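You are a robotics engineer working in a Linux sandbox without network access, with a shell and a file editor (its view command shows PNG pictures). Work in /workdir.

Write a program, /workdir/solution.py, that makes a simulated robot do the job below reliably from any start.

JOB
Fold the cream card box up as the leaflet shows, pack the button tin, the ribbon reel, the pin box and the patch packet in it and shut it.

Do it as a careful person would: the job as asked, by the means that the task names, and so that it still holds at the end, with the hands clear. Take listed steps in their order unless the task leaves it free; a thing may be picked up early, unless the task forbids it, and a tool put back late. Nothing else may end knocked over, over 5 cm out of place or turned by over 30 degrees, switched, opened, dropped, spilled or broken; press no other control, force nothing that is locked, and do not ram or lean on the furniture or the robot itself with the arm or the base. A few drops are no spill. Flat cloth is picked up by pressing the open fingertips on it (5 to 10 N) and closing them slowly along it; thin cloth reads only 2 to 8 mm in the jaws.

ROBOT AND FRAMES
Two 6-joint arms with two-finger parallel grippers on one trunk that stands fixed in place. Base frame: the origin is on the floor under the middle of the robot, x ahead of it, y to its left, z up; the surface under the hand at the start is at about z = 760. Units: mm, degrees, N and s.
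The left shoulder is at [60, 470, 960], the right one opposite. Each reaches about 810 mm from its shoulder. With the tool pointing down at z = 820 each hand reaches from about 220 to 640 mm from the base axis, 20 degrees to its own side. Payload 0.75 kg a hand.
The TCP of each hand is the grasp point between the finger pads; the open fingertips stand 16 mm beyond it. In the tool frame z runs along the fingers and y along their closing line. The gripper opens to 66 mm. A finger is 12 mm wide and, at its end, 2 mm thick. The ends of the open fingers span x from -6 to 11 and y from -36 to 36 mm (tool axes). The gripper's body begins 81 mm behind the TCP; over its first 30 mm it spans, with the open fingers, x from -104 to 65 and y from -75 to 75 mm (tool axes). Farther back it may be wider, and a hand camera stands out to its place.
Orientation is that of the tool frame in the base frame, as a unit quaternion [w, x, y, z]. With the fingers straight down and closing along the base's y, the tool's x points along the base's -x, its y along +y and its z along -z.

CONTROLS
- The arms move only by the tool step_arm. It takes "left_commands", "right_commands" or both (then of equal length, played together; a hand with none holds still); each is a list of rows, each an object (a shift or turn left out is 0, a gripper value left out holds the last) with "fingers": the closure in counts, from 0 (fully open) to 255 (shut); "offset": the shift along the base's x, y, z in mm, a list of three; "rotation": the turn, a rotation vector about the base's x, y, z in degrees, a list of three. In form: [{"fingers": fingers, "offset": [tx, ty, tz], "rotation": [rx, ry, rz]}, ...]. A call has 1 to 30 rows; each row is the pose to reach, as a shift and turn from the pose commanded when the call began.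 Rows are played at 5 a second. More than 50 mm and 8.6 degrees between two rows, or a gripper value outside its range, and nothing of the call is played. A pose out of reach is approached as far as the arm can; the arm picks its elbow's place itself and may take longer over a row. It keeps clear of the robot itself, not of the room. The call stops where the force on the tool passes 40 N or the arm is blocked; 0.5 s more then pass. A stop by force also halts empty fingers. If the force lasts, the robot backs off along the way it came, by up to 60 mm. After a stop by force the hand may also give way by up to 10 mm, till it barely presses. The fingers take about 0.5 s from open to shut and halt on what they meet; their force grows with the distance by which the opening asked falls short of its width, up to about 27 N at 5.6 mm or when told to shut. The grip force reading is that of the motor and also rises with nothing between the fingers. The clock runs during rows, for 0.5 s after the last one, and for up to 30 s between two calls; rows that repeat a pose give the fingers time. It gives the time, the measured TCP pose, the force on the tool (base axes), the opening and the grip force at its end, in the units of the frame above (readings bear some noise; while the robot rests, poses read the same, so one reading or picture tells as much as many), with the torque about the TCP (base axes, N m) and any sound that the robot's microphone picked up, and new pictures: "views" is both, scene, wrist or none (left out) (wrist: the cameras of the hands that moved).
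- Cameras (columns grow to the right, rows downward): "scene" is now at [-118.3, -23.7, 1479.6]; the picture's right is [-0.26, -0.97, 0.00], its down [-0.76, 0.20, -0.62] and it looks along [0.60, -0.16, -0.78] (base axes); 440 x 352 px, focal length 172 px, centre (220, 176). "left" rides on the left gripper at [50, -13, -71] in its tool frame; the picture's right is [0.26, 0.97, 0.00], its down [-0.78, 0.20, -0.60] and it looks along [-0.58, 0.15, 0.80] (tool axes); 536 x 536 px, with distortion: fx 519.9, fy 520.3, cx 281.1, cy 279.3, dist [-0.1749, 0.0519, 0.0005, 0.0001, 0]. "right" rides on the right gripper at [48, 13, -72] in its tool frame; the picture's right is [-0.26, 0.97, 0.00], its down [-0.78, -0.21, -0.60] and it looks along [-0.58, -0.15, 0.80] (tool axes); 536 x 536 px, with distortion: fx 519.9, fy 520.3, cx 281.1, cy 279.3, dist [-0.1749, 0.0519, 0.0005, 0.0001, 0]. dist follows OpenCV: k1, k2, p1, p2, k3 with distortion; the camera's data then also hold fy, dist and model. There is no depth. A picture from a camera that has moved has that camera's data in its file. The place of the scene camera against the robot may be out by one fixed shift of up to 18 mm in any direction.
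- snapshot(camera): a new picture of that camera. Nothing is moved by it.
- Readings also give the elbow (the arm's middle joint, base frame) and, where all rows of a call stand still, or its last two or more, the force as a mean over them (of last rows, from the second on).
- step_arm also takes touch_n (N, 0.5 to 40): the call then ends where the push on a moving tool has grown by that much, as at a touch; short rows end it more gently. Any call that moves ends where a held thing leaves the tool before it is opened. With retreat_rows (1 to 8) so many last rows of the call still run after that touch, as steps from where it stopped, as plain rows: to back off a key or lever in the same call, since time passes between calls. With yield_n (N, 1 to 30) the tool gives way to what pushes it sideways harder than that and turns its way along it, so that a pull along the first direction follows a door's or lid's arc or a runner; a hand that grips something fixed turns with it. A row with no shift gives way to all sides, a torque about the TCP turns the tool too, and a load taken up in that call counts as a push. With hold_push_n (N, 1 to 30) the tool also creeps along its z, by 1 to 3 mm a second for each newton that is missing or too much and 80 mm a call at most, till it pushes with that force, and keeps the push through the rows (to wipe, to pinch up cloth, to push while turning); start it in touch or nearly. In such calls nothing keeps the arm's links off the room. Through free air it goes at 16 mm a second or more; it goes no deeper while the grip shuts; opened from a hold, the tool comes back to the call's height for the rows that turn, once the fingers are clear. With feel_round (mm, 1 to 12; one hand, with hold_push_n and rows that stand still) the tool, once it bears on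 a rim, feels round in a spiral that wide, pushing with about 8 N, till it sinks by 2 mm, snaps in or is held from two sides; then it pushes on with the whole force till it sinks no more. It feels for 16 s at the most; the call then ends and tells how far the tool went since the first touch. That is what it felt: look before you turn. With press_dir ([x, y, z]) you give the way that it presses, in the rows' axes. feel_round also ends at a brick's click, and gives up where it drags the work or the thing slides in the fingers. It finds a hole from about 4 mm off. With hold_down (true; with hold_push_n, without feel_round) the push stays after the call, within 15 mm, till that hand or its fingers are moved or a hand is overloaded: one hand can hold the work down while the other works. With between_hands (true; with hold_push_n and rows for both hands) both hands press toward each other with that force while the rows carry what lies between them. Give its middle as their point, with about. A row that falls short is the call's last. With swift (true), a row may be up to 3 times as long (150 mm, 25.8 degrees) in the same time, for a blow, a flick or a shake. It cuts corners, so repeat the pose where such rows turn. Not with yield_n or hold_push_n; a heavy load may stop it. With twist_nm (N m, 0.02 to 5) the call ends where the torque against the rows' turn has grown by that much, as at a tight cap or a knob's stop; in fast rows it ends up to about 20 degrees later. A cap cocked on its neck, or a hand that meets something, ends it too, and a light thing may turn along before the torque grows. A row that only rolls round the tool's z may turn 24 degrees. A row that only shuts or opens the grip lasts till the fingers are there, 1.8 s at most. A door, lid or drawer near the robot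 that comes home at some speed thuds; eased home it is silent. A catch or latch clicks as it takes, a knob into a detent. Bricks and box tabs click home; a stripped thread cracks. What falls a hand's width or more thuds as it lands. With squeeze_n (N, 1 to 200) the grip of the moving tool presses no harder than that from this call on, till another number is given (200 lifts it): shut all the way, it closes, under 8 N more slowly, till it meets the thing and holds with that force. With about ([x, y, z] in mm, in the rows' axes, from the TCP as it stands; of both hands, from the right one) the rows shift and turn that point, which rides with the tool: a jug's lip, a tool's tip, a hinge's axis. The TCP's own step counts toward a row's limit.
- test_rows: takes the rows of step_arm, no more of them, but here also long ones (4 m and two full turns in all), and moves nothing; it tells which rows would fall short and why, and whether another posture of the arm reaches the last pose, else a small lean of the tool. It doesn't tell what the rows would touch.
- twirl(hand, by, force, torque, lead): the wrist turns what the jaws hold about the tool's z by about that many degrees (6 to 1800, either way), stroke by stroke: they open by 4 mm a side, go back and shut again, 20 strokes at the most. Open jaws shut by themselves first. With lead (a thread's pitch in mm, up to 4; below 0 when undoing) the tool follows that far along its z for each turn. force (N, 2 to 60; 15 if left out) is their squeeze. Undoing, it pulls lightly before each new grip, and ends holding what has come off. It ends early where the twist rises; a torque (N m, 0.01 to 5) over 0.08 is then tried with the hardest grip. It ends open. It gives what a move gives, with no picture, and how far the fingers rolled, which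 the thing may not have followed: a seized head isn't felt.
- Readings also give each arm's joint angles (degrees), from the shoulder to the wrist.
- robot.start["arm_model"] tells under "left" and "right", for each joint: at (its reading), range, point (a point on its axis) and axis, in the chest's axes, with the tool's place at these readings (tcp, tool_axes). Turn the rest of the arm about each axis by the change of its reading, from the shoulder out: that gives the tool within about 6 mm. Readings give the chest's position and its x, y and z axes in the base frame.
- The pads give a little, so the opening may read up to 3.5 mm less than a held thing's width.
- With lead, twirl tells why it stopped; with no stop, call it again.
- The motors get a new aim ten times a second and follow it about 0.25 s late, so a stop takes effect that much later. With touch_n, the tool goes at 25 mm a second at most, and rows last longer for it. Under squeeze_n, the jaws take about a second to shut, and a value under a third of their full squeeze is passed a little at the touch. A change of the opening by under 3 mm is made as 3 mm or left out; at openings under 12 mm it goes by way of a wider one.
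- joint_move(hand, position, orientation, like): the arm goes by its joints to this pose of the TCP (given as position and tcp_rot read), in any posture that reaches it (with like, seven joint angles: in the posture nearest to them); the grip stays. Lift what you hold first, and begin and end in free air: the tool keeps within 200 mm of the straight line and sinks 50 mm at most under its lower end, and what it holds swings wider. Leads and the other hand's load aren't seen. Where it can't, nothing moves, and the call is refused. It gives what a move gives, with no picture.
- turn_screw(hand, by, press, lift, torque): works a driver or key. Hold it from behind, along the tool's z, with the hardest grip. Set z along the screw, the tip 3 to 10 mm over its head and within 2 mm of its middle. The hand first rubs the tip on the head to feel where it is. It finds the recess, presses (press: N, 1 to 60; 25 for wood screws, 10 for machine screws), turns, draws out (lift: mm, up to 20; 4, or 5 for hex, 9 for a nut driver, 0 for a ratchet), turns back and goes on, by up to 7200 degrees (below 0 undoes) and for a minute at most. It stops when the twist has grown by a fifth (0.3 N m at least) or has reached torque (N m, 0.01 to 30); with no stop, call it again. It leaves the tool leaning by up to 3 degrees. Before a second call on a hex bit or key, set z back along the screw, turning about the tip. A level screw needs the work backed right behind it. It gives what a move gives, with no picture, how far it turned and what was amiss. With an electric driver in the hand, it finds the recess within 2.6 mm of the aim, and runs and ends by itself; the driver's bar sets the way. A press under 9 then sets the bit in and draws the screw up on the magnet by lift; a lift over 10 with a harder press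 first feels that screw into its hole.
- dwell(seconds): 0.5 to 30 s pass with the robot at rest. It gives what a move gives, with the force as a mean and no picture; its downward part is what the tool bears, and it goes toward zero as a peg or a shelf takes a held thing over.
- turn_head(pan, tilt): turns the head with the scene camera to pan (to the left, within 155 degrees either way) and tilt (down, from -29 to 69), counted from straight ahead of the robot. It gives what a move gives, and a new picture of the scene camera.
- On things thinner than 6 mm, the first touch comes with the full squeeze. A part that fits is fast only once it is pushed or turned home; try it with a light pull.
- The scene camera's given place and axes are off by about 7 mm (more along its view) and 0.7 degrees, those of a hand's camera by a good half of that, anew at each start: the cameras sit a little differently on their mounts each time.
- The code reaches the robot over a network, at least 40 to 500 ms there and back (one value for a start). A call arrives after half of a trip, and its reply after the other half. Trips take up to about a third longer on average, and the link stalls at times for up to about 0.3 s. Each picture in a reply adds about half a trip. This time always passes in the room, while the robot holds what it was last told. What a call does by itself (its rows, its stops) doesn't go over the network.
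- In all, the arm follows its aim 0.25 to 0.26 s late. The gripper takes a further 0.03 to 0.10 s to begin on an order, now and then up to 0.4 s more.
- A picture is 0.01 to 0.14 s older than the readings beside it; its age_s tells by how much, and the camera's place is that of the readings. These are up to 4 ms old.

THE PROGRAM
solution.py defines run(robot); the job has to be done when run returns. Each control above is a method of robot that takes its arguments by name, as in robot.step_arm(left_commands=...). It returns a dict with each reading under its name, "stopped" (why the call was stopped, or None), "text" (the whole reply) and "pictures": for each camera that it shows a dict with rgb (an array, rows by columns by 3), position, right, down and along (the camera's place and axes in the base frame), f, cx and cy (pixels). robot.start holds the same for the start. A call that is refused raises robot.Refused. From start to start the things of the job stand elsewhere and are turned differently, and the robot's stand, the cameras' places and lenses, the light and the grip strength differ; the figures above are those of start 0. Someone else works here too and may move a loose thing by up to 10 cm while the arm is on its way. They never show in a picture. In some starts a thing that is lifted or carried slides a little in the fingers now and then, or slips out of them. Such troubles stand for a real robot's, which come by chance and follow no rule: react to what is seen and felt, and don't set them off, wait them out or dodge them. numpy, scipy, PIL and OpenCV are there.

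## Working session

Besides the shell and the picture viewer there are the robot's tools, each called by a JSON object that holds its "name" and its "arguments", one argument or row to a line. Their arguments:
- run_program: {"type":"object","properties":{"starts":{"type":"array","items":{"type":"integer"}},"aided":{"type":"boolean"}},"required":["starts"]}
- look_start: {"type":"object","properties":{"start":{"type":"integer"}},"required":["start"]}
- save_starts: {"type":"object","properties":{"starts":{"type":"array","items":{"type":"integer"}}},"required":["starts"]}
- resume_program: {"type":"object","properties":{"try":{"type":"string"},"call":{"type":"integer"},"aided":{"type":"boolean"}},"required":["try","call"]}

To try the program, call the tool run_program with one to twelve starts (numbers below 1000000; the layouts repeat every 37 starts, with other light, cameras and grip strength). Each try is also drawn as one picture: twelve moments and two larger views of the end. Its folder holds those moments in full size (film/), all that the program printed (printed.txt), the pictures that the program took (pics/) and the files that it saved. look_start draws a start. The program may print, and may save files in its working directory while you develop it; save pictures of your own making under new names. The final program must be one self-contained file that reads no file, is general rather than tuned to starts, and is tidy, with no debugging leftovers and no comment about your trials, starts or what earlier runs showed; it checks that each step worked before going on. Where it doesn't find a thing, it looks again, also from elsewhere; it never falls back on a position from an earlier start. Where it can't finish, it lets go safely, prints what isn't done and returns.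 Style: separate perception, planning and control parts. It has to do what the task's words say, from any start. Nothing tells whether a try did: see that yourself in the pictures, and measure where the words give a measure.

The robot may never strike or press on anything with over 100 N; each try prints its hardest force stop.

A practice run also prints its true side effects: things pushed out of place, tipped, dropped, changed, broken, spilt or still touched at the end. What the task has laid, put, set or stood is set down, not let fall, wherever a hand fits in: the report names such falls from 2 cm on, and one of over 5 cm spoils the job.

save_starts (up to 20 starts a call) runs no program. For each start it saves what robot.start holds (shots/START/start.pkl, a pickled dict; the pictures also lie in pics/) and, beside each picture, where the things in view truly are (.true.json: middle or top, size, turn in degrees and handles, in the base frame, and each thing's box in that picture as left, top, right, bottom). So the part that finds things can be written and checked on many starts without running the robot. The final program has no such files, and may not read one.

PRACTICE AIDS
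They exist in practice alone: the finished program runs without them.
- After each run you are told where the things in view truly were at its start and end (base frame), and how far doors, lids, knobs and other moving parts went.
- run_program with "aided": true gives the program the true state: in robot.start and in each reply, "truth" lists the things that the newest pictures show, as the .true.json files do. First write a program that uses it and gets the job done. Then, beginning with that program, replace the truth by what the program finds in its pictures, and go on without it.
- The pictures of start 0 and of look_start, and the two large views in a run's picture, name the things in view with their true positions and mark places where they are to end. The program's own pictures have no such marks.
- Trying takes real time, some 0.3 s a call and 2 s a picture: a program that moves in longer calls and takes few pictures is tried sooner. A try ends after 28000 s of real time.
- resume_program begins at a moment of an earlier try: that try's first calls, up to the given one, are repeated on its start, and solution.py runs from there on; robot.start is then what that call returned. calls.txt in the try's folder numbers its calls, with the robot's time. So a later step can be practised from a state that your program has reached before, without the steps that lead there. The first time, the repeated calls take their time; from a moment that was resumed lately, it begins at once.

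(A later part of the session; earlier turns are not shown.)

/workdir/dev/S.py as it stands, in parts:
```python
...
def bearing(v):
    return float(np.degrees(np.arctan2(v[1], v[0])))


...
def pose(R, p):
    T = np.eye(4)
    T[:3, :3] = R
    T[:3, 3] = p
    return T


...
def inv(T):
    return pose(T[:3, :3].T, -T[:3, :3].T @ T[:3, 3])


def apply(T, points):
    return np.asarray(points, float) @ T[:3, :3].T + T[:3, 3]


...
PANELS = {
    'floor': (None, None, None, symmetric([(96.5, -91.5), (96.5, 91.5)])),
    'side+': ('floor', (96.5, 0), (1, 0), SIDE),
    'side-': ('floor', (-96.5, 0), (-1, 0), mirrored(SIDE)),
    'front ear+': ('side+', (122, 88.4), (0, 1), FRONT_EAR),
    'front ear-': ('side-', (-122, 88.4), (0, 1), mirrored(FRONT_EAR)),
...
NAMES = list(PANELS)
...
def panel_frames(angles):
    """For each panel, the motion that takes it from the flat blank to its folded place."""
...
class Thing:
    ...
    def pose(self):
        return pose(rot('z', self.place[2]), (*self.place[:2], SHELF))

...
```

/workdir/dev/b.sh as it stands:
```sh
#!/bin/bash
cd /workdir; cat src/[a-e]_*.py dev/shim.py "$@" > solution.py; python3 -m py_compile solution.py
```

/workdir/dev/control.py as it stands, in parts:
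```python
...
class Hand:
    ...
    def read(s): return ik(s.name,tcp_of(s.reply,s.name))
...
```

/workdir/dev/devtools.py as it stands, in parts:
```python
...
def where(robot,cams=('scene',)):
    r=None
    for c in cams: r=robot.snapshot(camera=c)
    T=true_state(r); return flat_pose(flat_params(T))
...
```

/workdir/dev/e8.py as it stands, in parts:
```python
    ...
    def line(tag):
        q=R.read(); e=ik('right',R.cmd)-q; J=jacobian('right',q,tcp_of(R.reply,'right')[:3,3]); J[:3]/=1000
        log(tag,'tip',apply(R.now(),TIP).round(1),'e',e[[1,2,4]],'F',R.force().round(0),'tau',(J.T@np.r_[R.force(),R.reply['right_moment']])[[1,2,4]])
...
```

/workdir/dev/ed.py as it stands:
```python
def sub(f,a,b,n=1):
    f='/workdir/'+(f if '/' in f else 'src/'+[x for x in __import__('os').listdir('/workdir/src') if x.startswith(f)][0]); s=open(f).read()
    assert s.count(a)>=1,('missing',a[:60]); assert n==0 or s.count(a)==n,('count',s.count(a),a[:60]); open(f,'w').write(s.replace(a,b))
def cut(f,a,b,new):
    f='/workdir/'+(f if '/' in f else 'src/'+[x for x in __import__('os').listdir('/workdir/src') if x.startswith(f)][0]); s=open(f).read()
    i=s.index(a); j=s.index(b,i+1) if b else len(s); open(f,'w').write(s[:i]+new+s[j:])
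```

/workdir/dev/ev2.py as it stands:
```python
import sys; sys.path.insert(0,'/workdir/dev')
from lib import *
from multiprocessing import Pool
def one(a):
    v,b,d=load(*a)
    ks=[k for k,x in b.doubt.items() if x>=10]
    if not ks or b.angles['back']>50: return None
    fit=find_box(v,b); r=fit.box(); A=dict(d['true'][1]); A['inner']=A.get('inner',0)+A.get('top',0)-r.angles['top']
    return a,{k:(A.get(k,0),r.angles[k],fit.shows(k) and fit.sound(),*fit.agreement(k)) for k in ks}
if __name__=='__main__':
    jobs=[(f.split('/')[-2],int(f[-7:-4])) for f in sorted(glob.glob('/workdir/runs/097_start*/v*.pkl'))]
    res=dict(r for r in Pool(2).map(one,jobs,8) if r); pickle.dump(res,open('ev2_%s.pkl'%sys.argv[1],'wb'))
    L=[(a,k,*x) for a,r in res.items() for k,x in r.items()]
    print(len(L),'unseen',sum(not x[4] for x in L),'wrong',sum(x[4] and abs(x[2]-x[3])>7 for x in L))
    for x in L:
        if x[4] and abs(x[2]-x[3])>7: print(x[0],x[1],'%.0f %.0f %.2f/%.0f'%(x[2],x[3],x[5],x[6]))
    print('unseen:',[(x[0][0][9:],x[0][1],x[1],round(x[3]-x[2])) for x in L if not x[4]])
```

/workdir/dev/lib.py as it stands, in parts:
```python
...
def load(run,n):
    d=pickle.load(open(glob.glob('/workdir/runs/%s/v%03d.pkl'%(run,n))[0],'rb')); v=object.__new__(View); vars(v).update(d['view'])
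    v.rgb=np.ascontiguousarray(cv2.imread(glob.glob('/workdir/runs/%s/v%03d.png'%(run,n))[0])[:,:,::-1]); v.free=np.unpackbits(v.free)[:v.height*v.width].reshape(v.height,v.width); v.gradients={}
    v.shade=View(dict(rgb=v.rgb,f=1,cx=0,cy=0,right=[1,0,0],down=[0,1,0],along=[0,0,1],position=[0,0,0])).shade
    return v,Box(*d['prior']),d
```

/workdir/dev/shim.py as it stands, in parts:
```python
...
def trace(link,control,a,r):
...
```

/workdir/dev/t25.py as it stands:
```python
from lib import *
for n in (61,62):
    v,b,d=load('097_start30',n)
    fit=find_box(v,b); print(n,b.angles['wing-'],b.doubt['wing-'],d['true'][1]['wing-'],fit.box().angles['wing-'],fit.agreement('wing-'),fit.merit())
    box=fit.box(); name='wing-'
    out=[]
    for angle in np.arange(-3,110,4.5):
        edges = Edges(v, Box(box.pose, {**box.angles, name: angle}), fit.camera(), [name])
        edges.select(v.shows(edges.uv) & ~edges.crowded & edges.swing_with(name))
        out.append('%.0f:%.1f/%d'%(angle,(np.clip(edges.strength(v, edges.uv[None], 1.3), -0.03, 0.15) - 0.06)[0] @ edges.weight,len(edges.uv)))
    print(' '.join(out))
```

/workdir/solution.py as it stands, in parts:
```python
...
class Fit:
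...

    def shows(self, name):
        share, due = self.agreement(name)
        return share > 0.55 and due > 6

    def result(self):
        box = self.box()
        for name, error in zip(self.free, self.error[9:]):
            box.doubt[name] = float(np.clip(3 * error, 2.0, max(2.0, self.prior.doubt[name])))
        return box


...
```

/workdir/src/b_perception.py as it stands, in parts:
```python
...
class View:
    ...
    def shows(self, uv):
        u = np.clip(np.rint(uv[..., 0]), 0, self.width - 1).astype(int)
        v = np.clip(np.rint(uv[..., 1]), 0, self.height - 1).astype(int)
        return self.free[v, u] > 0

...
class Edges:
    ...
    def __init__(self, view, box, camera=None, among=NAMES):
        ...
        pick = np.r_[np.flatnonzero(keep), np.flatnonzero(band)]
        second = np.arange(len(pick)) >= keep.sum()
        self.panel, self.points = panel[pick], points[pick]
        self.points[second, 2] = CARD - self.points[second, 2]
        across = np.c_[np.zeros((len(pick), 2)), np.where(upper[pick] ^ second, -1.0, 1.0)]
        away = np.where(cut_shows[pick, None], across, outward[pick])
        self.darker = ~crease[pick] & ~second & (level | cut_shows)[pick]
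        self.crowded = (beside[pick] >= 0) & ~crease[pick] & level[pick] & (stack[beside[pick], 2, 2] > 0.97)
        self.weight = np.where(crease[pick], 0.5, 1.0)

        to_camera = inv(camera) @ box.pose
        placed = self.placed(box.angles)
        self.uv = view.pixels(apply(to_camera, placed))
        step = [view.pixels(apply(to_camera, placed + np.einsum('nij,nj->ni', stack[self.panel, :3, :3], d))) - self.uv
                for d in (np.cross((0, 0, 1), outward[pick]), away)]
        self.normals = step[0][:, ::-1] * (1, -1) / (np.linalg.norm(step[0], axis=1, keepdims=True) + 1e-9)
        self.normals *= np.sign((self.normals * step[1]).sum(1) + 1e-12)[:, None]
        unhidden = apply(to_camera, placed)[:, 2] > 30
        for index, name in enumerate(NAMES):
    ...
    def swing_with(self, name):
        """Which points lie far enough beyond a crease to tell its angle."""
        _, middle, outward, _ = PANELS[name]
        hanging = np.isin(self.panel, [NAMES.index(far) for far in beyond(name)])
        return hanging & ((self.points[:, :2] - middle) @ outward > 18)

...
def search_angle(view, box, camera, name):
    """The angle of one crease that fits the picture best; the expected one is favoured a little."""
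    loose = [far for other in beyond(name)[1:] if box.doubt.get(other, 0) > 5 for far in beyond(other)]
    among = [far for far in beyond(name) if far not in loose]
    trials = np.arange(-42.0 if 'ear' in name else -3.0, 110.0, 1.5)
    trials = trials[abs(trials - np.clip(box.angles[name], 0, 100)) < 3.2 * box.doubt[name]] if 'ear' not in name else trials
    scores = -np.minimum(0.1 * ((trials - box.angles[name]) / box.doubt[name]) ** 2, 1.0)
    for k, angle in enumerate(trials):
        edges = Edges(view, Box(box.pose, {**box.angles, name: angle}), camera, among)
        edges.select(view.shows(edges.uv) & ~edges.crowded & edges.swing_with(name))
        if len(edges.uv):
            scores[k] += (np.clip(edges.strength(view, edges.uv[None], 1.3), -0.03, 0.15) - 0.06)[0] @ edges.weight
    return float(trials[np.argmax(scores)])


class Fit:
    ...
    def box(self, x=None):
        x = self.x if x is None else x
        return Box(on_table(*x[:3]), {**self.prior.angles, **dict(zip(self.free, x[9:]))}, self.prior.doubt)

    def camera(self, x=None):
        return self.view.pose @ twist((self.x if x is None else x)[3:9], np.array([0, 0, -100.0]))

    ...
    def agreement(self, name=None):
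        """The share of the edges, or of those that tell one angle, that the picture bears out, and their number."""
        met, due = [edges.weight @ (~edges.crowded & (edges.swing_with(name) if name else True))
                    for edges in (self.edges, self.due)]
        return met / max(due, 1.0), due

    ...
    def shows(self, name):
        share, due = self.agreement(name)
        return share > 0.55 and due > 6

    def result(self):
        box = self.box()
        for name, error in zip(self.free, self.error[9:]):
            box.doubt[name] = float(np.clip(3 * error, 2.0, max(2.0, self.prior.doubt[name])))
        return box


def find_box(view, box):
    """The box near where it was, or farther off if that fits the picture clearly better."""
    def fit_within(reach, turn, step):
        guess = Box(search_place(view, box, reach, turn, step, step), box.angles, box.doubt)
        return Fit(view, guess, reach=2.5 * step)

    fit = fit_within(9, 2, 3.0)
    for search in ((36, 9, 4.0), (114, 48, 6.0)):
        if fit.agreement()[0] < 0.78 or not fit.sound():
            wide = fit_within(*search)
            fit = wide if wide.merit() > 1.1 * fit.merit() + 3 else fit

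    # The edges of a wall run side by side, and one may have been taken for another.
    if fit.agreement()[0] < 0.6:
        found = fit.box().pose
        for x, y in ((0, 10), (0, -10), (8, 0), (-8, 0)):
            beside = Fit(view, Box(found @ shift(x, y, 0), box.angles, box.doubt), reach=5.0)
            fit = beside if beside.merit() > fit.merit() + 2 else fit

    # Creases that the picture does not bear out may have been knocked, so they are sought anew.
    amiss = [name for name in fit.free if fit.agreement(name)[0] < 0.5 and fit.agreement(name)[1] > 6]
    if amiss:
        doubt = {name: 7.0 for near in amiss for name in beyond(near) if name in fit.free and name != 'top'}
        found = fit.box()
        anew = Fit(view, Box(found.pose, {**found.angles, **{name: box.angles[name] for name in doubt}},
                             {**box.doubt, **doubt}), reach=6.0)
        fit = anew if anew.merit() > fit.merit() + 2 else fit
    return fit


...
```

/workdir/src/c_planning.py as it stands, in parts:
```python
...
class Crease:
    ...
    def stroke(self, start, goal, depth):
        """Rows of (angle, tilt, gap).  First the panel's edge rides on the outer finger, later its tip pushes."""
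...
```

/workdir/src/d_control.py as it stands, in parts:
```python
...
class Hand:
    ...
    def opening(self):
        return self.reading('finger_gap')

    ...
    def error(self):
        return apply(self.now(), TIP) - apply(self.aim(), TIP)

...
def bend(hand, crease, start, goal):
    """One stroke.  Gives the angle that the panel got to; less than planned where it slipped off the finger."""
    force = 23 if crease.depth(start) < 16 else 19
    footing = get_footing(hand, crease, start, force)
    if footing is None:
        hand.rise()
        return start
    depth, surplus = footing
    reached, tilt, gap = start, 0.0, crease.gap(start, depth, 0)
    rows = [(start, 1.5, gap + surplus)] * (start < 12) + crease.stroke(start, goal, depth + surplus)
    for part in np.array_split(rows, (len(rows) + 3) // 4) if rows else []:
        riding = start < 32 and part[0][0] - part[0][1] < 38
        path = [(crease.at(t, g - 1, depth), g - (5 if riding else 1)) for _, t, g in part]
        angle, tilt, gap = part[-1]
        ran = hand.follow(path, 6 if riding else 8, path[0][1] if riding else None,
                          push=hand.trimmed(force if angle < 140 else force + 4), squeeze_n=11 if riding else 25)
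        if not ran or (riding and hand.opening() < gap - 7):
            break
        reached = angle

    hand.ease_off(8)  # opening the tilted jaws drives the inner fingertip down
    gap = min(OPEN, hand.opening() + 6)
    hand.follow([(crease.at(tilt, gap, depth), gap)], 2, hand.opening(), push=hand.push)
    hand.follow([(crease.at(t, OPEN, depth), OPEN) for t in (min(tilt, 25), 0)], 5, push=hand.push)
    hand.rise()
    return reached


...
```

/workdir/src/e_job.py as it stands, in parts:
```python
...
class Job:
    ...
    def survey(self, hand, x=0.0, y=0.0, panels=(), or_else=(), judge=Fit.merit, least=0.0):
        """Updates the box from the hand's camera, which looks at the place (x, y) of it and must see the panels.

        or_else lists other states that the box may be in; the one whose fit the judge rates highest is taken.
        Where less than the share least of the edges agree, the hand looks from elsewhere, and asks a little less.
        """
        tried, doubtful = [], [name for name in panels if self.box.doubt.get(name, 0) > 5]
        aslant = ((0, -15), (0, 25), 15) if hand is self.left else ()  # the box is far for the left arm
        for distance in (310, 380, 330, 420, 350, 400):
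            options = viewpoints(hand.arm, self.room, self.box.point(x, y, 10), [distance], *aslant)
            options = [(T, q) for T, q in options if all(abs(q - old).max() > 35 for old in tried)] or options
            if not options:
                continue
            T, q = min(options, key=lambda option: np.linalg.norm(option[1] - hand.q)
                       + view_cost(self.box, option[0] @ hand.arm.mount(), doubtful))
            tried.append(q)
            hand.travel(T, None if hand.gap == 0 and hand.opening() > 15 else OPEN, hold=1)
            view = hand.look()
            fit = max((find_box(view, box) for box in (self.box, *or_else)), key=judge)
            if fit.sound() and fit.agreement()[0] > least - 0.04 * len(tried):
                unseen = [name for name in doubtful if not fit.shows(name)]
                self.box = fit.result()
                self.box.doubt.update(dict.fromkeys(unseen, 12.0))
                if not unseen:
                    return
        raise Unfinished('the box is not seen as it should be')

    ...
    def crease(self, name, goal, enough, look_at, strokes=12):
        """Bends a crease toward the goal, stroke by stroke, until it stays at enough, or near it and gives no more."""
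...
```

```bash
cd /workdir/dev; python3 - <<'E'
import glob,re,numpy as np
L=[]
for f in glob.glob('/workdir/runs/097_start*/trace.txt'):
    for l in open(f):
        if re.search(r'/bend r',l):
            m=re.search(r' e\[([^\]]*)\] F\[([^\]]*)\]',l); e=np.array(m.group(1).split(),float); F=np.array(m.group(2).split(),float)
            if F[2]>10: L.append((np.linalg.norm(e),f.split('/')[-2],l.split()[1],l.split()[2][-30:],e,F))
a=np.array([x[0] for x in L]); print(len(a),np.percentile(a,[50,90,99]),(a>5).sum(),(a>7).sum())
for x in sorted(L,key=lambda x:(x[1],x[2])):
    if x[0]>6.5: print(x[1:])
E
cat > p1.py <<'E'
from ed import *
sub('b','''        self.weight = np.where(crease[pick], 0.5, 1.0)
''','''        self.weight = np.where(crease[pick], 0.5, 1.0)
        self.edge_on = abs(sight[pick, 2]) < 0.1
''')
sub('b','''        """Which points lie far enough beyond a crease to tell its angle."""
        _, middle, outward, _ = PANELS[name]
        hanging = np.isin(self.panel, [NAMES.index(far) for far in beyond(name)])
''','''        """Which points tell a crease's angle: they lie well beyond it, and do not show on its own line."""
        _, middle, outward, _ = PANELS[name]
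        hanging = np.isin(self.panel, [NAMES.index(far) for far in beyond(name)])
        hanging &= ~(self.edge_on & (self.panel == NAMES.index(name)))
''')
sub('b','''    trials = trials[abs(trials - np.clip(box.angles[name], 0, 100)) < 3.2 * box.doubt[name]] if 'ear' not in name else trials
''','''    if 'ear' not in name and box.doubt[name] < 15:
        trials = trials[abs(trials - np.clip(box.angles[name], 0, 100)) < 3.2 * box.doubt[name]]
''')
sub('b','''        doubt = {name: 7.0 for near in amiss for name in beyond(near) if name in fit.free and name != 'top'}
''','''        doubt = {name: 15.0 if 'wing' in name else 7.0
                 for near in amiss for name in beyond(near) if name in fit.free and name != 'top'}
''')
E
python3 p1.py; python3 ev2.py new
```

```text
1303 [2.44948974 6.06621002 9.93634925] 226 71
('097_start13', 't1070', 'crease_lid/crease/bend/bend', array([ -3., -10.,   1.]), array([-1., -4., 14.]))
('097_start13', 't155', 'fold_sides/crease/bend/bend', array([-7., -1., -0.]), array([-10.,  -1.,  21.]))
('097_start14', 't1596', 'crease_lid/crease/bend/bend', array([-1., -8., -2.]), array([ 3., -5., 16.]))
('097_start14', 't1599', 'crease_lid/crease/bend/bend', array([-2., -8.,  0.]), array([ 2., -4., 11.]))
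('097_start14', 't2111', 'crease_lid/crease/bend/bend', array([-7.,  1., -1.]), array([-4.,  1., 24.]))
('097_start14', 't2113', 'crease_lid/crease/bend/bend', array([-7.,  1., -1.]), array([-5.,  1., 28.]))
('097_start14', 't2115', 'crease_lid/crease/bend/bend', array([-7.,  1., -1.]), array([-8.,  1., 26.]))
('097_start14', 't2118', 'crease_lid/crease/bend/bend', array([-7.,  1., -1.]), array([-10.,  -0.,  28.]))
('097_start14', 't366', 'fold_sides/crease/bend/bend', array([-6., -4., -1.]), array([-4., -2., 22.]))
('097_start14', 't370', 'fold_sides/crease/bend/bend', array([-6., -3., -1.]), array([-6., -3., 23.]))
('097_start14', 't372', 'fold_sides/crease/bend/bend', array([-7., -3., -1.]), array([-8., -3., 15.]))
('097_start14', 't373', 'fold_sides/crease/bend/bend', array([-8., -3., -1.]), array([-9., -4., 22.]))
('097_start14', 't375', 'fold_sides/crease/bend/bend', array([-8., -3., -1.]), array([-9., -4., 22.]))
('097_start14', 't410', 'fold_sides/crease/bend/bend', array([-7., -1.,  1.]), array([-10.,  -5.,  27.]))
('097_start14', 't756', 'crease_hem/crease/bend/bend', array([-5.,  4., -2.]), array([ 2.,  2., 24.]))
('097_start16', 't1244', 'crease_lid/crease/bend/bend', array([-1., -9., -1.]), array([ 2., -6., 17.]))
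('097_start16', 't1245', 'crease_lid/crease/bend/bend', array([-2., -8., -1.]), array([ 3., -6., 14.]))
('097_start16', 't1247', 'crease_lid/crease/bend/bend', array([-2., -8., -0.]), array([ 3., -6., 20.]))
('097_start16', 't1249', 'crease_lid/crease/bend/bend', array([-2., -7., -1.]), array([ 2., -6., 16.]))
('097_start16', 't1251', 'crease_lid/crease/bend/bend', array([-3., -7.,  0.]), array([ 0., -4., 11.]))
('097_start16', 't1330', 'crease_lid/crease/bend/bend', array([-2., -8.,  0.]), array([ 0., -4., 20.]))
('097_start16', 't1497', 'crease_lid/crease/bend/bend', array([-8., -0., -2.]), array([-8.,  1., 14.]))
('097_start16', 't1627', 'crease_lid/crease/bend/bend', array([-7., -0.,  0.]), array([-8., -1., 24.]))
('097_start20', 't1005', 'crease_lid/crease/bend/bend', array([-0., -9., -0.]), array([ 4., -5., 14.]))
('097_start20', 't1007', 'crease_lid/crease/bend/bend', array([-1., -8.,  0.]), array([ 5., -5., 17.]))
('097_start20', 't1009', 'crease_lid/crease/bend/bend', array([-1., -8., -0.]), array([ 2., -5., 19.]))
('097_start20', 't1010', 'crease_lid/crease/bend/bend', array([-1., -9., -0.]), array([ 3., -7., 18.]))
('097_start20', 't1041', 'crease_lid/crease/bend/bend', array([ -1., -10.,   1.]), array([-0., -5., 17.]))
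('097_start20', 't1187', 'crease_lid/crease/bend/bend', array([-9., -1., -1.]), array([-10.,   0.,  18.]))
('097_start20', 't159', 'fold_sides/crease/bend/bend', array([-7.,  0.,  1.]), array([-12.,  -3.,  23.]))
('097_start22', 't1530', 'crease_lid/crease/bend/bend', array([-7., -2., -1.]), array([-3.,  0., 25.]))
('097_start22', 't209', 'fold_sides/crease/bend/bend', array([-7., -0., -0.]), array([-9., -4., 22.]))
('097_start23', 't1229', 'crease_lid/crease/bend/bend', array([ 6., -0.,  4.]), array([ 8., -0., 12.]))
('097_start23', 't1230', 'crease_lid/crease/bend/bend', array([ 9., -0., 11.]), array([ 3., -1., 29.]))
('097_start23', 't1236', 'crease_lid/crease/bend/bend', array([11., -0., 14.]), array([-2.,  0., 30.]))
('097_start23', 't1247', 'crease_lid/crease/bend/bend', array([12.,  0., 17.]), array([-4., -0., 30.]))
('097_start23', 't1397', 'crease_lid/crease/bend/bend', array([-7.,  0.,  1.]), array([-12.,  -1.,  23.]))
('097_start23', 't1398', 'crease_lid/crease/bend/bend', array([-10.,   0.,   5.]), array([-16.,  -2.,  33.]))
('097_start23', 't1400', 'crease_lid/crease/bend/bend', array([-9.,  0.,  8.]), array([-16.,  -0.,  32.]))
('097_start23', 't1401', 'crease_lid/crease/bend/bend', array([-8.,  0.,  9.]), array([-15.,  -1.,  28.]))
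('097_start23', 't152', 'fold_sides/crease/bend/bend', array([-7.,  0., -0.]), array([-8., -2., 19.]))
('097_start23', 't153', 'fold_sides/crease/bend/bend', array([-7.,  0., -0.]), array([-10.,  -2.,  22.]))
('097_start23', 't184', 'fold_sides/crease/bend/bend', array([-7.,  1.,  1.]), array([-9., -2., 21.]))
('097_start23', 't185', 'fold_sides/crease/bend/bend', array([-7.,  0.,  3.]), array([-5., -1., 28.]))
('097_start23', 't688', 'crease_hem/crease/bend/bend', array([0., 7., 1.]), array([ 3.,  3., 15.]))
('097_start23', 't690', 'crease_hem/crease/bend/bend', array([-1.,  8.,  1.]), array([ 4.,  5., 17.]))
('097_start23', 't691', 'crease_hem/crease/bend/bend', array([-1.,  8.,  1.]), array([ 3.,  6., 22.]))
('097_start23', 't993', 'crease_lid/crease/bend/bend', array([-1., -7., -0.]), array([-1., -5., 19.]))
('097_start25', 't161', 'fold_sides/crease/bend/bend', array([-8., -1.,  1.]), array([-3., -1., 12.]))
('097_start25', 't958', 'crease_hem/crease/bend/bend', array([-3.,  7., -0.]), array([ 4.,  8., 12.]))
('097_start30', 't1057', 'crease_lid/crease/bend/bend', array([ -2., -10.,  -0.]), array([ 0., -5., 16.]))
('097_start30', 't1059', 'crease_lid/crease/bend/bend', array([-2., -9., -0.]), array([ 1., -4., 15.]))
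('097_start30', 't1061', 'crease_lid/crease/bend/bend', array([-2., -9., -0.]), array([ 1., -5., 15.]))
('097_start30', 't1062', 'crease_lid/crease/bend/bend', array([-2., -9., -0.]), array([-0., -5., 18.]))
('097_start30', 't1267', 'crease_lid/crease/bend/bend', array([-7.,  0., -1.]), array([-5.,  1., 11.]))
('097_start30', 't1337', 'crease_lid/crease/bend/bend', array([-6.,  0.,  5.]), array([-11.,  -1.,  27.]))
('097_start30', 't1338', 'crease_lid/crease/bend/bend', array([-6.,  0.,  9.]), array([-12.,   0.,  30.]))
('097_start30', 't1349', 'crease_lid/crease/bend/bend', array([-7.,  0., 11.]), array([-15.,  -1.,  31.]))
('097_start30', 't1360', 'crease_lid/crease/bend/bend', array([-6.,  0., 13.]), array([-14.,   1.,  33.]))
('097_start31', 't1221', 'crease_lid/crease/bend/bend', array([-2., -7., -1.]), array([-2., -4., 18.]))
('097_start31', 't1223', 'crease_lid/crease/bend/bend', array([-2., -8.,  0.]), array([-2., -3., 14.]))
('097_start31', 't1259', 'crease_lid/crease/bend/bend', array([ 0., -9.,  1.]), array([-4., -2., 20.]))
('097_start31', 't827', 'crease_hem/crease/bend/bend', array([-1.,  7.,  0.]), array([ 1.,  3., 15.]))
('097_start31', 't830', 'crease_hem/crease/bend/bend', array([-2.,  7.,  0.]), array([ 0.,  4., 19.]))
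('097_start31', 't831', 'crease_hem/crease/bend/bend', array([-2.,  8.,  0.]), array([ 2.,  4., 20.]))
('097_start4', 't139', 'fold_sides/crease/bend/bend', array([-7.,  0., -0.]), array([-7., -2., 23.]))
('097_start4', 't143', 'fold_sides/crease/bend/bend', array([-7.,  1., -0.]), array([-10.,  -2.,  24.]))
('097_start4', 't173', 'fold_sides/crease/bend/bend', array([-7., -1.,  2.]), array([-7., -2., 23.]))
('097_start4', 't970', 'crease_lid/crease/bend/bend', array([-3., -6., -2.]), array([-2., -6., 16.]))
('097_start4', 't973', 'crease_lid/crease/bend/bend', array([-2., -7., -0.]), array([-2., -5., 13.]))
('097_start5', 't1028', 'crease_hem/crease/bend/bend', array([-1.,  8.,  0.]), array([ 6.,  9., 20.]))
('097_start5', 't1030', 'crease_hem/crease/bend/bend', array([-2.,  7., -1.]), array([ 5.,  8., 20.]))
('097_start5', 't1032', 'crease_hem/crease/bend/bend', array([-2.,  7., -1.]), array([ 5.,  8., 20.]))
('097_start5', 't157', 'fold_sides/crease/bend/bend', array([-7., -1.,  1.]), array([-9., -3., 20.]))
('097_start5', 't159', 'fold_sides/crease/bend/bend', array([-8., -1.,  1.]), array([-9., -3., 23.]))
('097_start5', 't448', 'fold_sides/crease/bend/bend', array([ 6., -2.,  3.]), array([ 6.,  2., 21.]))
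('097_start5', 't806', 'crease_hem/crease/bend/bend', array([-5.,  6., -1.]), array([ 2.,  6., 20.]))
('097_start5', 't808', 'crease_hem/crease/bend/bend', array([-7.,  6., -1.]), array([ 2.,  6., 21.]))
('097_start5', 't810', 'crease_hem/crease/bend/bend', array([-7.,  7., -1.]), array([-1.,  1., 24.]))
('097_start5', 't812', 'crease_hem/crease/bend/bend', array([-7.,  7., -1.]), array([-0.,  2., 20.]))
436 unseen 96 wrong 2
('097_start5', 32) side+ 87 74 0.73/104
('097_start5', 32) back ear+ -20 -1 0.62/8
unseen: [('13', 14, 'front ear-', 0), ('13', 15, 'back ear-', 0), ('13', 32, 'front ear+', 5), ('13', 36, 'front ear-', -9), ('13', 37, 'back ear-', 0), ('13', 41, 'inner', -4), ('13', 58, 'wing+', -5), ('14', 30, 'side-', -5), ('14', 30, 'front ear-', -1), ('14', 30, 'back ear-', 5), ('14', 31, 'side-', 2), ('14', 31, 'back ear-', -2), ('14', 36, 'front ear-', 5), ('14', 37, 'back ear-', 1), ('14', 43, 'inner', 1), ('14', 65, 'wing+', -11), ('14', 75, 'wing-', 3), ('16', 29, 'side-', -1), ('16', 33, 'back ear+', 0), ('16', 34, 'back ear+', 0), ('16', 37, 'back ear-', 1), ('16', 38, 'back ear-', 7), ('16', 44, 'inner', 1), ('16', 45, 'inner', -4), ('16', 46, 'inner', -2), ('16', 47, 'inner', -2), ('16', 48, 'inner', -7), ('16', 49, 'inner', -1), ('16', 50, 'inner', -8), ('16', 65, 'flap', 3), ('16', 72, 'wing+', -5), ('20', 14, 'front ear-', 1), ('20', 14, 'back ear-', 2), ('20', 15, 'front ear-', -1), ('20', 15, 'back ear-', 1), ('20', 35, 'back ear-', 0), ('20', 36, 'back ear-', 1), ('20', 57, 'wing+', -5), ('22', 15, 'front ear-', 0), ('22', 15, 'back ear-', 0), ('22', 16, 'back ear-', 1), ('22', 29, 'side+', 4), ('22', 33, 'back ear+', 8), ('22', 34, 'back ear+', 0), ('22', 37, 'front ear-', 1), ('22', 38, 'front ear-', 0), ('22', 47, 'inner', -2), ('22', 48, 'inner',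 -5), ('22', 64, 'wing+', -19), ('23', 14, 'front ear-', 1), ('23', 14, 'back ear-', 1), ('23', 36, 'back ear-', 1), ('23', 43, 'inner', 5), ('23', 62, 'wing+', -6), ('23', 66, 'wing-', -1), ('23', 67, 'wing-', 8), ('25', 15, 'front ear-', -3), ('25', 15, 'back ear-', 1), ('25', 40, 'back ear+', 0), ('25', 41, 'back ear+', 0), ('25', 43, 'front ear-', 0), ('25', 44, 'front ear-', 6), ('25', 45, 'back ear-', 0), ('30', 14, 'side-', 4), ('30', 14, 'front ear-', -3), ('30', 14, 'back ear-', 1), ('30', 33, 'front ear-', -1), ('30', 34, 'back ear-', 1), ('30', 58, 'wing+', -1), ('30', 64, 'wing-', 76), ('30', 66, 'wing-', 77), ('30', 68, 'wing-', 77), ('30', 72, 'wing-', 78), ('30', 74, 'wing-', 77), ('31', 38, 'back ear+', 0), ('31', 39, 'back ear+', 0), ('31', 41, 'front ear-', -1), ('31', 42, 'front ear-', 1), ('31', 43, 'back ear-', 0), ('31', 48, 'inner', 0), ('31', 49, 'inner', -1), ('31', 50, 'inner', -1), ('31', 51, 'inner', 0), ('31', 52, 'inner', 0), ('31', 69, 'wing+', -39), ('4', 14, 'front ear-', -1), ('4', 15, 'back ear-', 4), ('4', 32, 'front ear+', 0), ('4', 36, 'front ear-', 5), ('4', 37, 'back ear-', 1), ('4', 63, 'wing+', -2), ('5', 14, 'back ear-', -1), ('5', 15, 'side-', 4), ('5', 15, 'front ear-', -2), ('5', 15, 'back ear-', 20), ('5', 32, 'front ear+', 17)]
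```

```bash
cd /workdir/dev; python3 - <<'E'
import pickle
o=pickle.load(open('ev2_old.pkl','rb')); n=pickle.load(open('ev2_new.pkl','rb'))
for a,r in n.items():
    for k,x in r.items():
        if not x[2] and 'ear' not in k: print(a[0][9:],a[1],k,'true %.0f est %.0f %.2f/%.0f'%(x[0],x[1],x[3],x[4]),'| old %.0f %.2f/%.0f'%(o[a][k][1],o[a][k][3],o[a][k][4]))
E
sed -n '/^def slant/,/^def easiest/p' ../src/c_planning.py;  sed -n '/^def viewpoints/,/^def slant/p' ../src/c_planning.py; python3 ev.py 097_start31 48 49 50 51 52 69
```

```text
13 41 inner true 86 est 83 0.53/60 | old 86 0.83/74
13 58 wing+ true 99 est 94 0.00/0 | old 98 0.98/54
14 30 side- true 71 est 66 0.47/42 | old 70 0.91/112
14 31 side- true 85 est 88 0.34/42 | old 85 0.70/110
14 43 inner true 89 est 90 0.00/0 | old 86 0.60/74
14 65 wing+ true 101 est 90 0.48/54 | old 101 0.50/54
14 75 wing- true 26 est 30 0.42/45 | old 26 0.90/41
16 29 side- true 37 est 37 0.53/105 | old 37 0.53/105
16 44 inner true 89 est 89 0.00/0 | old 84 0.52/74
16 45 inner true 89 est 85 0.00/0 | old 88 0.44/68
16 46 inner true 89 est 87 0.50/80 | old 77 0.65/68
16 47 inner true 92 est 90 0.00/0 | old 85 0.43/74
16 48 inner true 92 est 85 0.00/0 | old 89 0.12/68
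16 49 inner true 92 est 91 0.52/80 | old 80 0.33/68
16 50 inner true 92 est 84 0.00/0 | old 91 0.51/68
16 65 flap true 48 est 51 0.53/70 | old 51 0.53/70
16 72 wing+ true 99 est 94 0.00/0 | old 97 0.96/54
20 57 wing+ true 99 est 94 0.00/0 | old 98 0.87/54
22 29 side+ true 24 est 28 0.50/64 | old 28 0.50/64
22 47 inner true 90 est 88 0.00/0 | old 85 0.53/74
22 48 inner true 90 est 85 0.00/0 | old 89 0.47/68
22 64 wing+ true 101 est 82 0.48/54 | old 99 0.83/54
23 43 inner true 86 est 91 0.00/0 | old 86 0.82/74
23 62 wing+ true 100 est 94 0.00/0 | old 98 1.00/54
23 66 wing- true 88 est 87 0.00/0 | old 87 0.52/54
23 67 wing- true 88 est 97 0.43/59 | old 93 0.51/54
30 14 side- true 76 est 80 0.47/42 | old 74 0.98/108
30 58 wing+ true 100 est 99 0.00/0 | old 99 0.94/54
30 64 wing- true 11 est 87 0.00/0 | old 87 0.65/54
30 66 wing- true 10 est 87 0.00/0 | old 87 0.66/54
30 68 wing- true 10 est 87 0.00/0 | old 87 0.65/54
30 72 wing- true 10 est 88 0.00/0 | old 87 0.66/54
30 74 wing- true 10 est 87 0.00/0 | old 87 0.66/54
31 48 inner true 85 est 85 0.00/0 | old 85 0.54/68
31 49 inner true 85 est 84 0.00/0 | old 77 0.67/68
31 50 inner true 91 est 90 0.00/0 | old 85 0.39/74
31 51 inner true 91 est 91 0.46/80 | old 69 0.72/74
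31 52 inner true 93 est 94 0.47/46 | old 94 0.47/74
31 69 wing+ true 101 est 61 0.27/51 | old 99 0.98/54
4 63 wing+ true 100 est 98 0.00/0 | old 98 0.41/54
5 15 side- true 92 est 96 0.41/93 | old 92 0.81/115
def slant(box, name, camera):
    """How far a camera is from looking along a panel.  From far off that line, two angles look alike."""
    parent, middle, outward, _ = PANELS[name]
    x, y, z = apply(inv(box.pose @ panel_frames(box.angles)[parent]), camera[:3, 3]) - (*middle, 0)
    out = np.dot((x, y), outward)
    return abs(bearing((out, z)) - min(box.angles[name], 40)) * min(1.0, np.hypot(out, z) / 150)


def view_cost(box, camera, panels):
    """How ill a camera's place suits the telling of some panels' angles.  The lid shows best aslant from the side."""
    along = box.pose[:3, :3].T @ camera[:3, 2]
    return sum(500 * (1 - abs(along[0])) if name == 'lid' else 6 * max(0.0, slant(box, name, camera) - 62)
               for name in panels)


def calibration_tour(arm, room, box, targets, q, count):
    """Viewpoints in postures as unlike as may be, in a short order that begins with a distant one."""
    rim = SAMPLES[(SAMPLES[:, 5] < 0) & (SAMPLES[:, 6] < 0), 1:3]
    rim = apply(box.pose, np.c_[rim, np.zeros(len(rim))])

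    def telling(T):
        camera = T @ arm.mount()
        x, y, z = apply(inv(camera), rim).T
        return camera[2, 2] < -0.62 and np.sum((abs(y) < 0.5 * z) & (abs(x) < np.where(y < -0.2 * z, 0.5, 0.3) * z)) > 85

    found = [(T, joints, distance) for target in targets for distance in (270, 330, 400)
             for T, joints in viewpoints(arm, room, box.point(*target, 0), [distance], (-20, 5, 30), (-35, 0, 35))
             if abs(joints[5]) < 150 and joints[4] > 24 and telling(T)]
    if len(found) < count:
        raise Unfinished('the %s hand cannot get a view of the box' % arm.side)
    marks = np.array([np.r_[joints * (1.5, 1, 1, 1.2, 1, 0.6), distance / 6] for _, joints, distance in found])
    chosen = [int(np.argmin([abs(joints - q).sum() - 2 * distance for _, joints, distance in found]))]
    while len(chosen) < count:
        chosen.append(int(np.linalg.norm(marks[:, None] - marks[chosen], axis=2).min(1).argmax()))
    order = [chosen.pop(0)]
    while chosen:
        order.append(chosen.pop(int(abs(marks[chosen, :6] - marks[order[-1], :6]).max(1).argmin())))
    return [found[k][0] for k in order]


def easiest(arm, options, path_of, cost=lambda option: 0.0):
def viewpoints(arm, room, target, distances, pitches=(0, 20), rolls=(0,), turn=30):
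    """All the tool poses, with their joint angles, from which a hand can well look at a point."""
    found = []
    for yaw, pitch, roll, distance in itertools.product(range(-180, 180, turn), pitches, rolls, distances):
        T = viewpoint(arm, rot('z', yaw) @ rot('y', pitch) @ rot('x', roll) @ DOWN, target, distance)
        if room.allows(T) and arm.ease(T) > 8 and abs(arm.joints(T)[3]) < 85:
            found.append((T, arm.joints(T)))
    return found


def slant(box, name, camera):
097_start31 48 [-5.7  7.3  1. ] 0.64/307  3.8s
097_start31 49 [-6.   4.4  1. ] 0.67/306  3.3s
097_start31 50 [-5.1  4.5  1. ] 0.68/278  3.1s
097_start31 51 [-6.9  5.1  0.7] 0.71/352  3.1s
097_start31 52 [-4.8  3.5  0.6] 0.68/280  3.5s
097_start31 69 [-4.2  1.5  0.5] 0.68/316 w+=101(-39 p97 0.27/51) 3.9s
1 of 6
```

View /workdir/v/a.png

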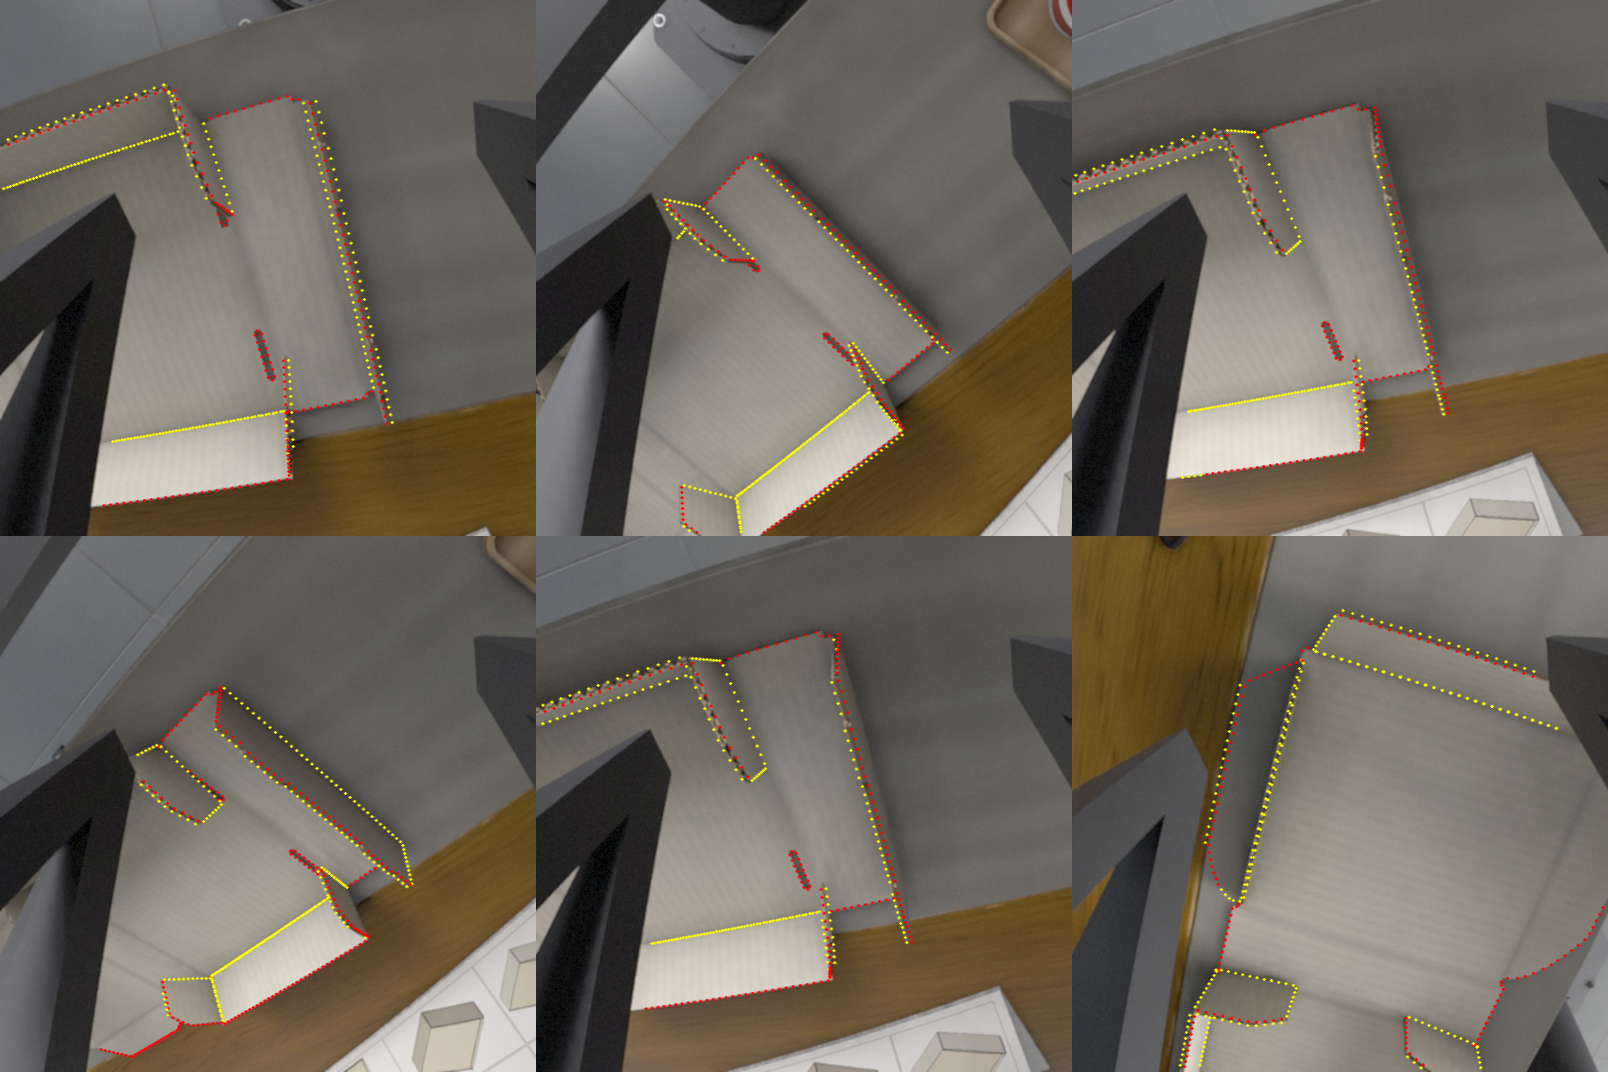

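```bash
cd /workdir/dev; cat > p1.py <<'E'
from ed import *
sub('b','''        """Which points tell a crease's angle: they lie well beyond it, and do not show on its own line."""
''','''        """Which points lie far enough beyond a crease to tell its angle."""
''')
sub('b','''        hanging &= ~(self.edge_on & (self.panel == NAMES.index(name)))
''','')
sub('b','''        share, due = self.agreement(name)
        return share > 0.55 and due > 6
''','''        """Whether the picture settles an angle.  A panel that is seen edge on may be mistaken for its crease."""
        share, due = self.agreement(name)
        edge_on = self.due.edge_on[self.due.panel == NAMES.index(name)]
        return share > (0.75 if edge_on.sum() > len(edge_on) / 2 else 0.55) and due > 6
''')
cut('c','def slant(box, name, camera):','def calibration_tour','''def slant_cost(box, name, camera):
    """A panel shows ill edge on, and from far off its line, where two angles look alike."""
    parent, middle, outward, _ = PANELS[name]
    x, y, z = apply(inv(box.pose @ panel_frames(box.angles)[parent]), camera[:3, 3]) - (*middle, 0)
    out = np.dot((x, y), outward)
    sight, angle = bearing((out, z)), box.angles[name]
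    slant = abs(sight - min(angle, 40)) * min(1.0, np.hypot(out, z) / 150)
    return 6 * max(0.0, slant - 62) + (0.0 if 'ear' in name else 10 * max(0.0, 13 - abs(sight - angle)))


def view_cost(box, camera, panels):
    """How ill a camera's place suits the telling of some panels' angles.  The lid shows best aslant from the side."""
    along = box.pose[:3, :3].T @ camera[:3, 2]
    return sum(500 * (1 - abs(along[0])) if name == 'lid' else slant_cost(box, name, camera) for name in panels)


''')
sub('e','''                unseen = [name for name in doubtful if not fit.shows(name)]
                self.box = fit.result()
                self.box.doubt.update(dict.fromkeys(unseen, 12.0))
''','''                unseen = [name for name in doubtful if not fit.shows(name)
                          and not (len(tried) > 2 and abs(fit.box().angles[name] - self.box.angles[name]) < 5)]
                self.box = fit.result()
                self.box.doubt.update(dict.fromkeys(unseen, 15.0))
''')
sub('e','''        Where less than the share least of the edges agree, the hand looks from elsewhere, and asks a little less.
''','''        Where less than the share least of the edges agree, the hand looks from elsewhere, and asks a little less.
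        A panel that shows faintly counts as seen once its angle comes out the same from several sides.
''')
sub('d','''        if not ran or (riding and hand.opening() < gap - 7):
''','''        if not ran or hand.error()[2] > 4.5 or (riding and hand.opening() < gap - 7):  # jammed, or slipped off
''')
sub('d','''    """One stroke.  Gives the angle that the panel got to; less than planned where it slipped off the finger."""''','''    """One stroke.  Gives the angle that the panel got to, which may be less than planned."""''')
E
python3 p1.py; sed -i 's/;  *python3 ev2.py new//' /dev/null; python3 ev2.py new | cut -c1-1500
```

```text
436 unseen 71 wrong 3
('097_start31', 74) wing- 85 94 0.84/56
('097_start5', 32) side+ 87 74 0.73/104
('097_start5', 32) back ear+ -20 -1 0.62/8
unseen: [('13', 14, 'front ear-', 0), ('13', 32, 'front ear+', 0), ('13', 37, 'back ear-', 0), ('14', 31, 'side-', -1), ('14', 35, 'front ear-', 2), ('14', 37, 'back ear-', 1), ('14', 43, 'inner', -4), ('14', 65, 'wing+', 0), ('14', 75, 'wing-', 3), ('16', 29, 'side-', -1), ('16', 33, 'back ear+', 0), ('16', 37, 'back ear-', 1), ('16', 44, 'inner', -5), ('16', 45, 'inner', -1), ('16', 46, 'inner', -11), ('16', 47, 'inner', -7), ('16', 48, 'inner', -3), ('16', 49, 'inner', -12), ('16', 50, 'inner', -1), ('16', 65, 'flap', 3), ('20', 14, 'side-', -1), ('20', 14, 'back ear-', 0), ('20', 15, 'side-', 7), ('20', 15, 'front ear-', 6), ('20', 15, 'back ear-', 0), ('20', 35, 'back ear-', 0), ('20', 60, 'wing-', 11), ('22', 15, 'front ear-', 0), ('22', 16, 'side-', -1), ('22', 16, 'back ear-', 1), ('22', 29, 'side+', 4), ('22', 33, 'back ear+', 8), ('22', 36, 'front ear-', -1), ('22', 37, 'front ear-', 1), ('22', 38, 'front ear-', 0), ('22', 47, 'inner', -5), ('22', 48, 'inner', -1), ('22', 49, 'inner', -13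), ('23', 14, 'side-', 0), ('23', 14, 'back ear-', 0), ('23', 36, 'back ear-', 1), ('23', 66, 'wing-', -1), ('23', 67, 'wing-', 4), ('25', 15, 'side-', 4), ('25', 15, 'front ear-', -4), ('25', 40, 'back ear+', 0), ('25', 43, 'front ear-', 3), ('25', 44, 'front ear-', 0), ('25', 45, 'back ear-', 0), ('30', 34, 'back ear-', 1), ('30', 64, 'wing-', 76), ('30', 66, 'wing-', 77), ('30', 68, 'wing-', 77), ('30', 72, 'wing-', 78), ('30', 74, 'wing-', 77), ('31', 38, 'back ear+', 0), ('31',sed: couldn't edit /dev/null: not a regular file
```

```bash
cd /workdir/dev; sed -i 's/for n in (61,62)/for n in (63,64,69)/; s/np.arange(-3,110,4.5)/np.r_[np.arange(0,22,1.5),np.arange(66,95,3)]/' t25.py; python3 t25.py; python3 ev.py 097_start30 63 64 69
```

```text
63 97.2 15.0 10.9 10.880158135440082 (np.float64(1.0), np.float64(32.0)) 146.30939207213478
0:-1.4/32 2:-1.2/32 3:-1.1/32 4:-1.1/32 6:-0.3/32 8:0.9/32 9:2.8/32 10:2.9/32 12:2.9/32 14:2.9/32 15:2.1/32 16:0.1/32 18:-0.6/32 20:-0.7/32 21:-0.8/32 66:-3.7/54 69:-2.4/54 72:-0.7/54 75:-3.6/54 78:-3.9/54 81:-3.6/56 84:-3.2/56 87:-3.2/56 90:-3.3/56 93:-3.1/56
64 71.10765188312222 12.0 10.9 86.98621567530432 (np.float64(0.6526645315483959), np.float64(54.0)) 175.6442085009458
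0:2.4/32 2:2.5/32 3:2.9/32 4:2.9/32 6:2.9/32 8:2.9/32 9:2.9/32 10:2.9/32 12:2.8/32 14:2.3/32 15:1.7/32 16:1.4/32 18:1.3/32 20:1.2/37 21:1.0/37 66:-2.7/56 69:-2.8/56 72:-2.7/56 75:-2.6/56 78:-3.0/56 81:-3.8/54 84:-2.7/54 87:1.6/54 90:-3.4/54 93:-3.6/54
69 97.2 15.0 9.9 9.65944634443165 (np.float64(0.84375), np.float64(32.0)) 134.63107484121036
0:-0.9/32 2:-0.9/32 3:-0.7/32 4:-0.3/32 6:0.9/32 8:2.8/32 9:2.9/32 10:2.9/32 12:2.8/32 14:2.4/32 15:0.1/32 16:-0.6/32 18:-0.7/32 20:-0.8/32 21:-1.0/35 66:-3.5/54 69:0.3/54 72:-2.6/54 75:-3.5/54 78:-3.9/54 81:-3.6/56 84:-3.3/56 87:-3.1/56 90:-3.2/56 93:-3.1/56
097_start30 63 [ 4.4 -0.4 -0.2] 0.75/363  3.5s
097_start30 64 [ 4.8  2.1 -0.4] 0.69/510 w-=11(+76 p71 0.65/54) 3.5s
097_start30 69 [ 3.5 -0.4 -0.1] 0.72/363  3.7s
1 of 3
```

View /workdir/v/a.png

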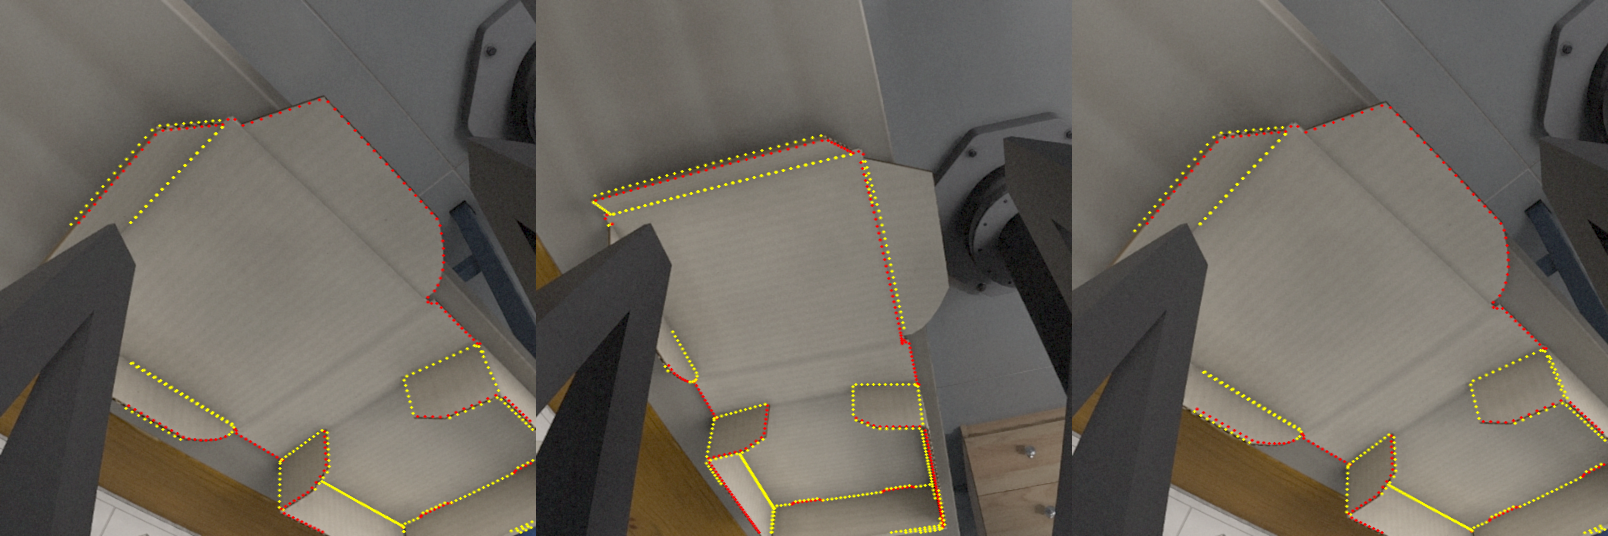

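```bash
cd /workdir/dev; cat > p1.py <<'E'
from ed import *
cut('b','    def shows(self, name):','    def result(self):','''    def edge_on(self, name):
        """Whether a panel is seen edge on, so that its crease may be mistaken for it."""
        flags = self.due.edge_on[self.due.panel == NAMES.index(name)]
        return flags.sum() > len(flags) / 2

    def shows(self, name):
        share, due = self.agreement(name)
        return share > (0.75 if self.edge_on(name) else 0.55) and due > 6

    def confirms(self, name):
        return abs(self.box().angles[name] - self.prior.angles[name]) < 5 and not self.edge_on(name)

''')
sub('e','''                unseen = [name for name in doubtful if not fit.shows(name)
                          and not (len(tried) > 2 and abs(fit.box().angles[name] - self.box.angles[name]) < 5)]
''','''                unseen = [name for name in doubtful if not (fit.shows(name) or len(tried) > 2 and fit.confirms(name))]
''')
E
python3 p1.py; cd ..; dev/b.sh; python3 -c "import ast;ast.parse(open('solution.py').read())"; python3 -m pyflakes solution.py 2>/dev/null | head
```

```text
(no output)
```

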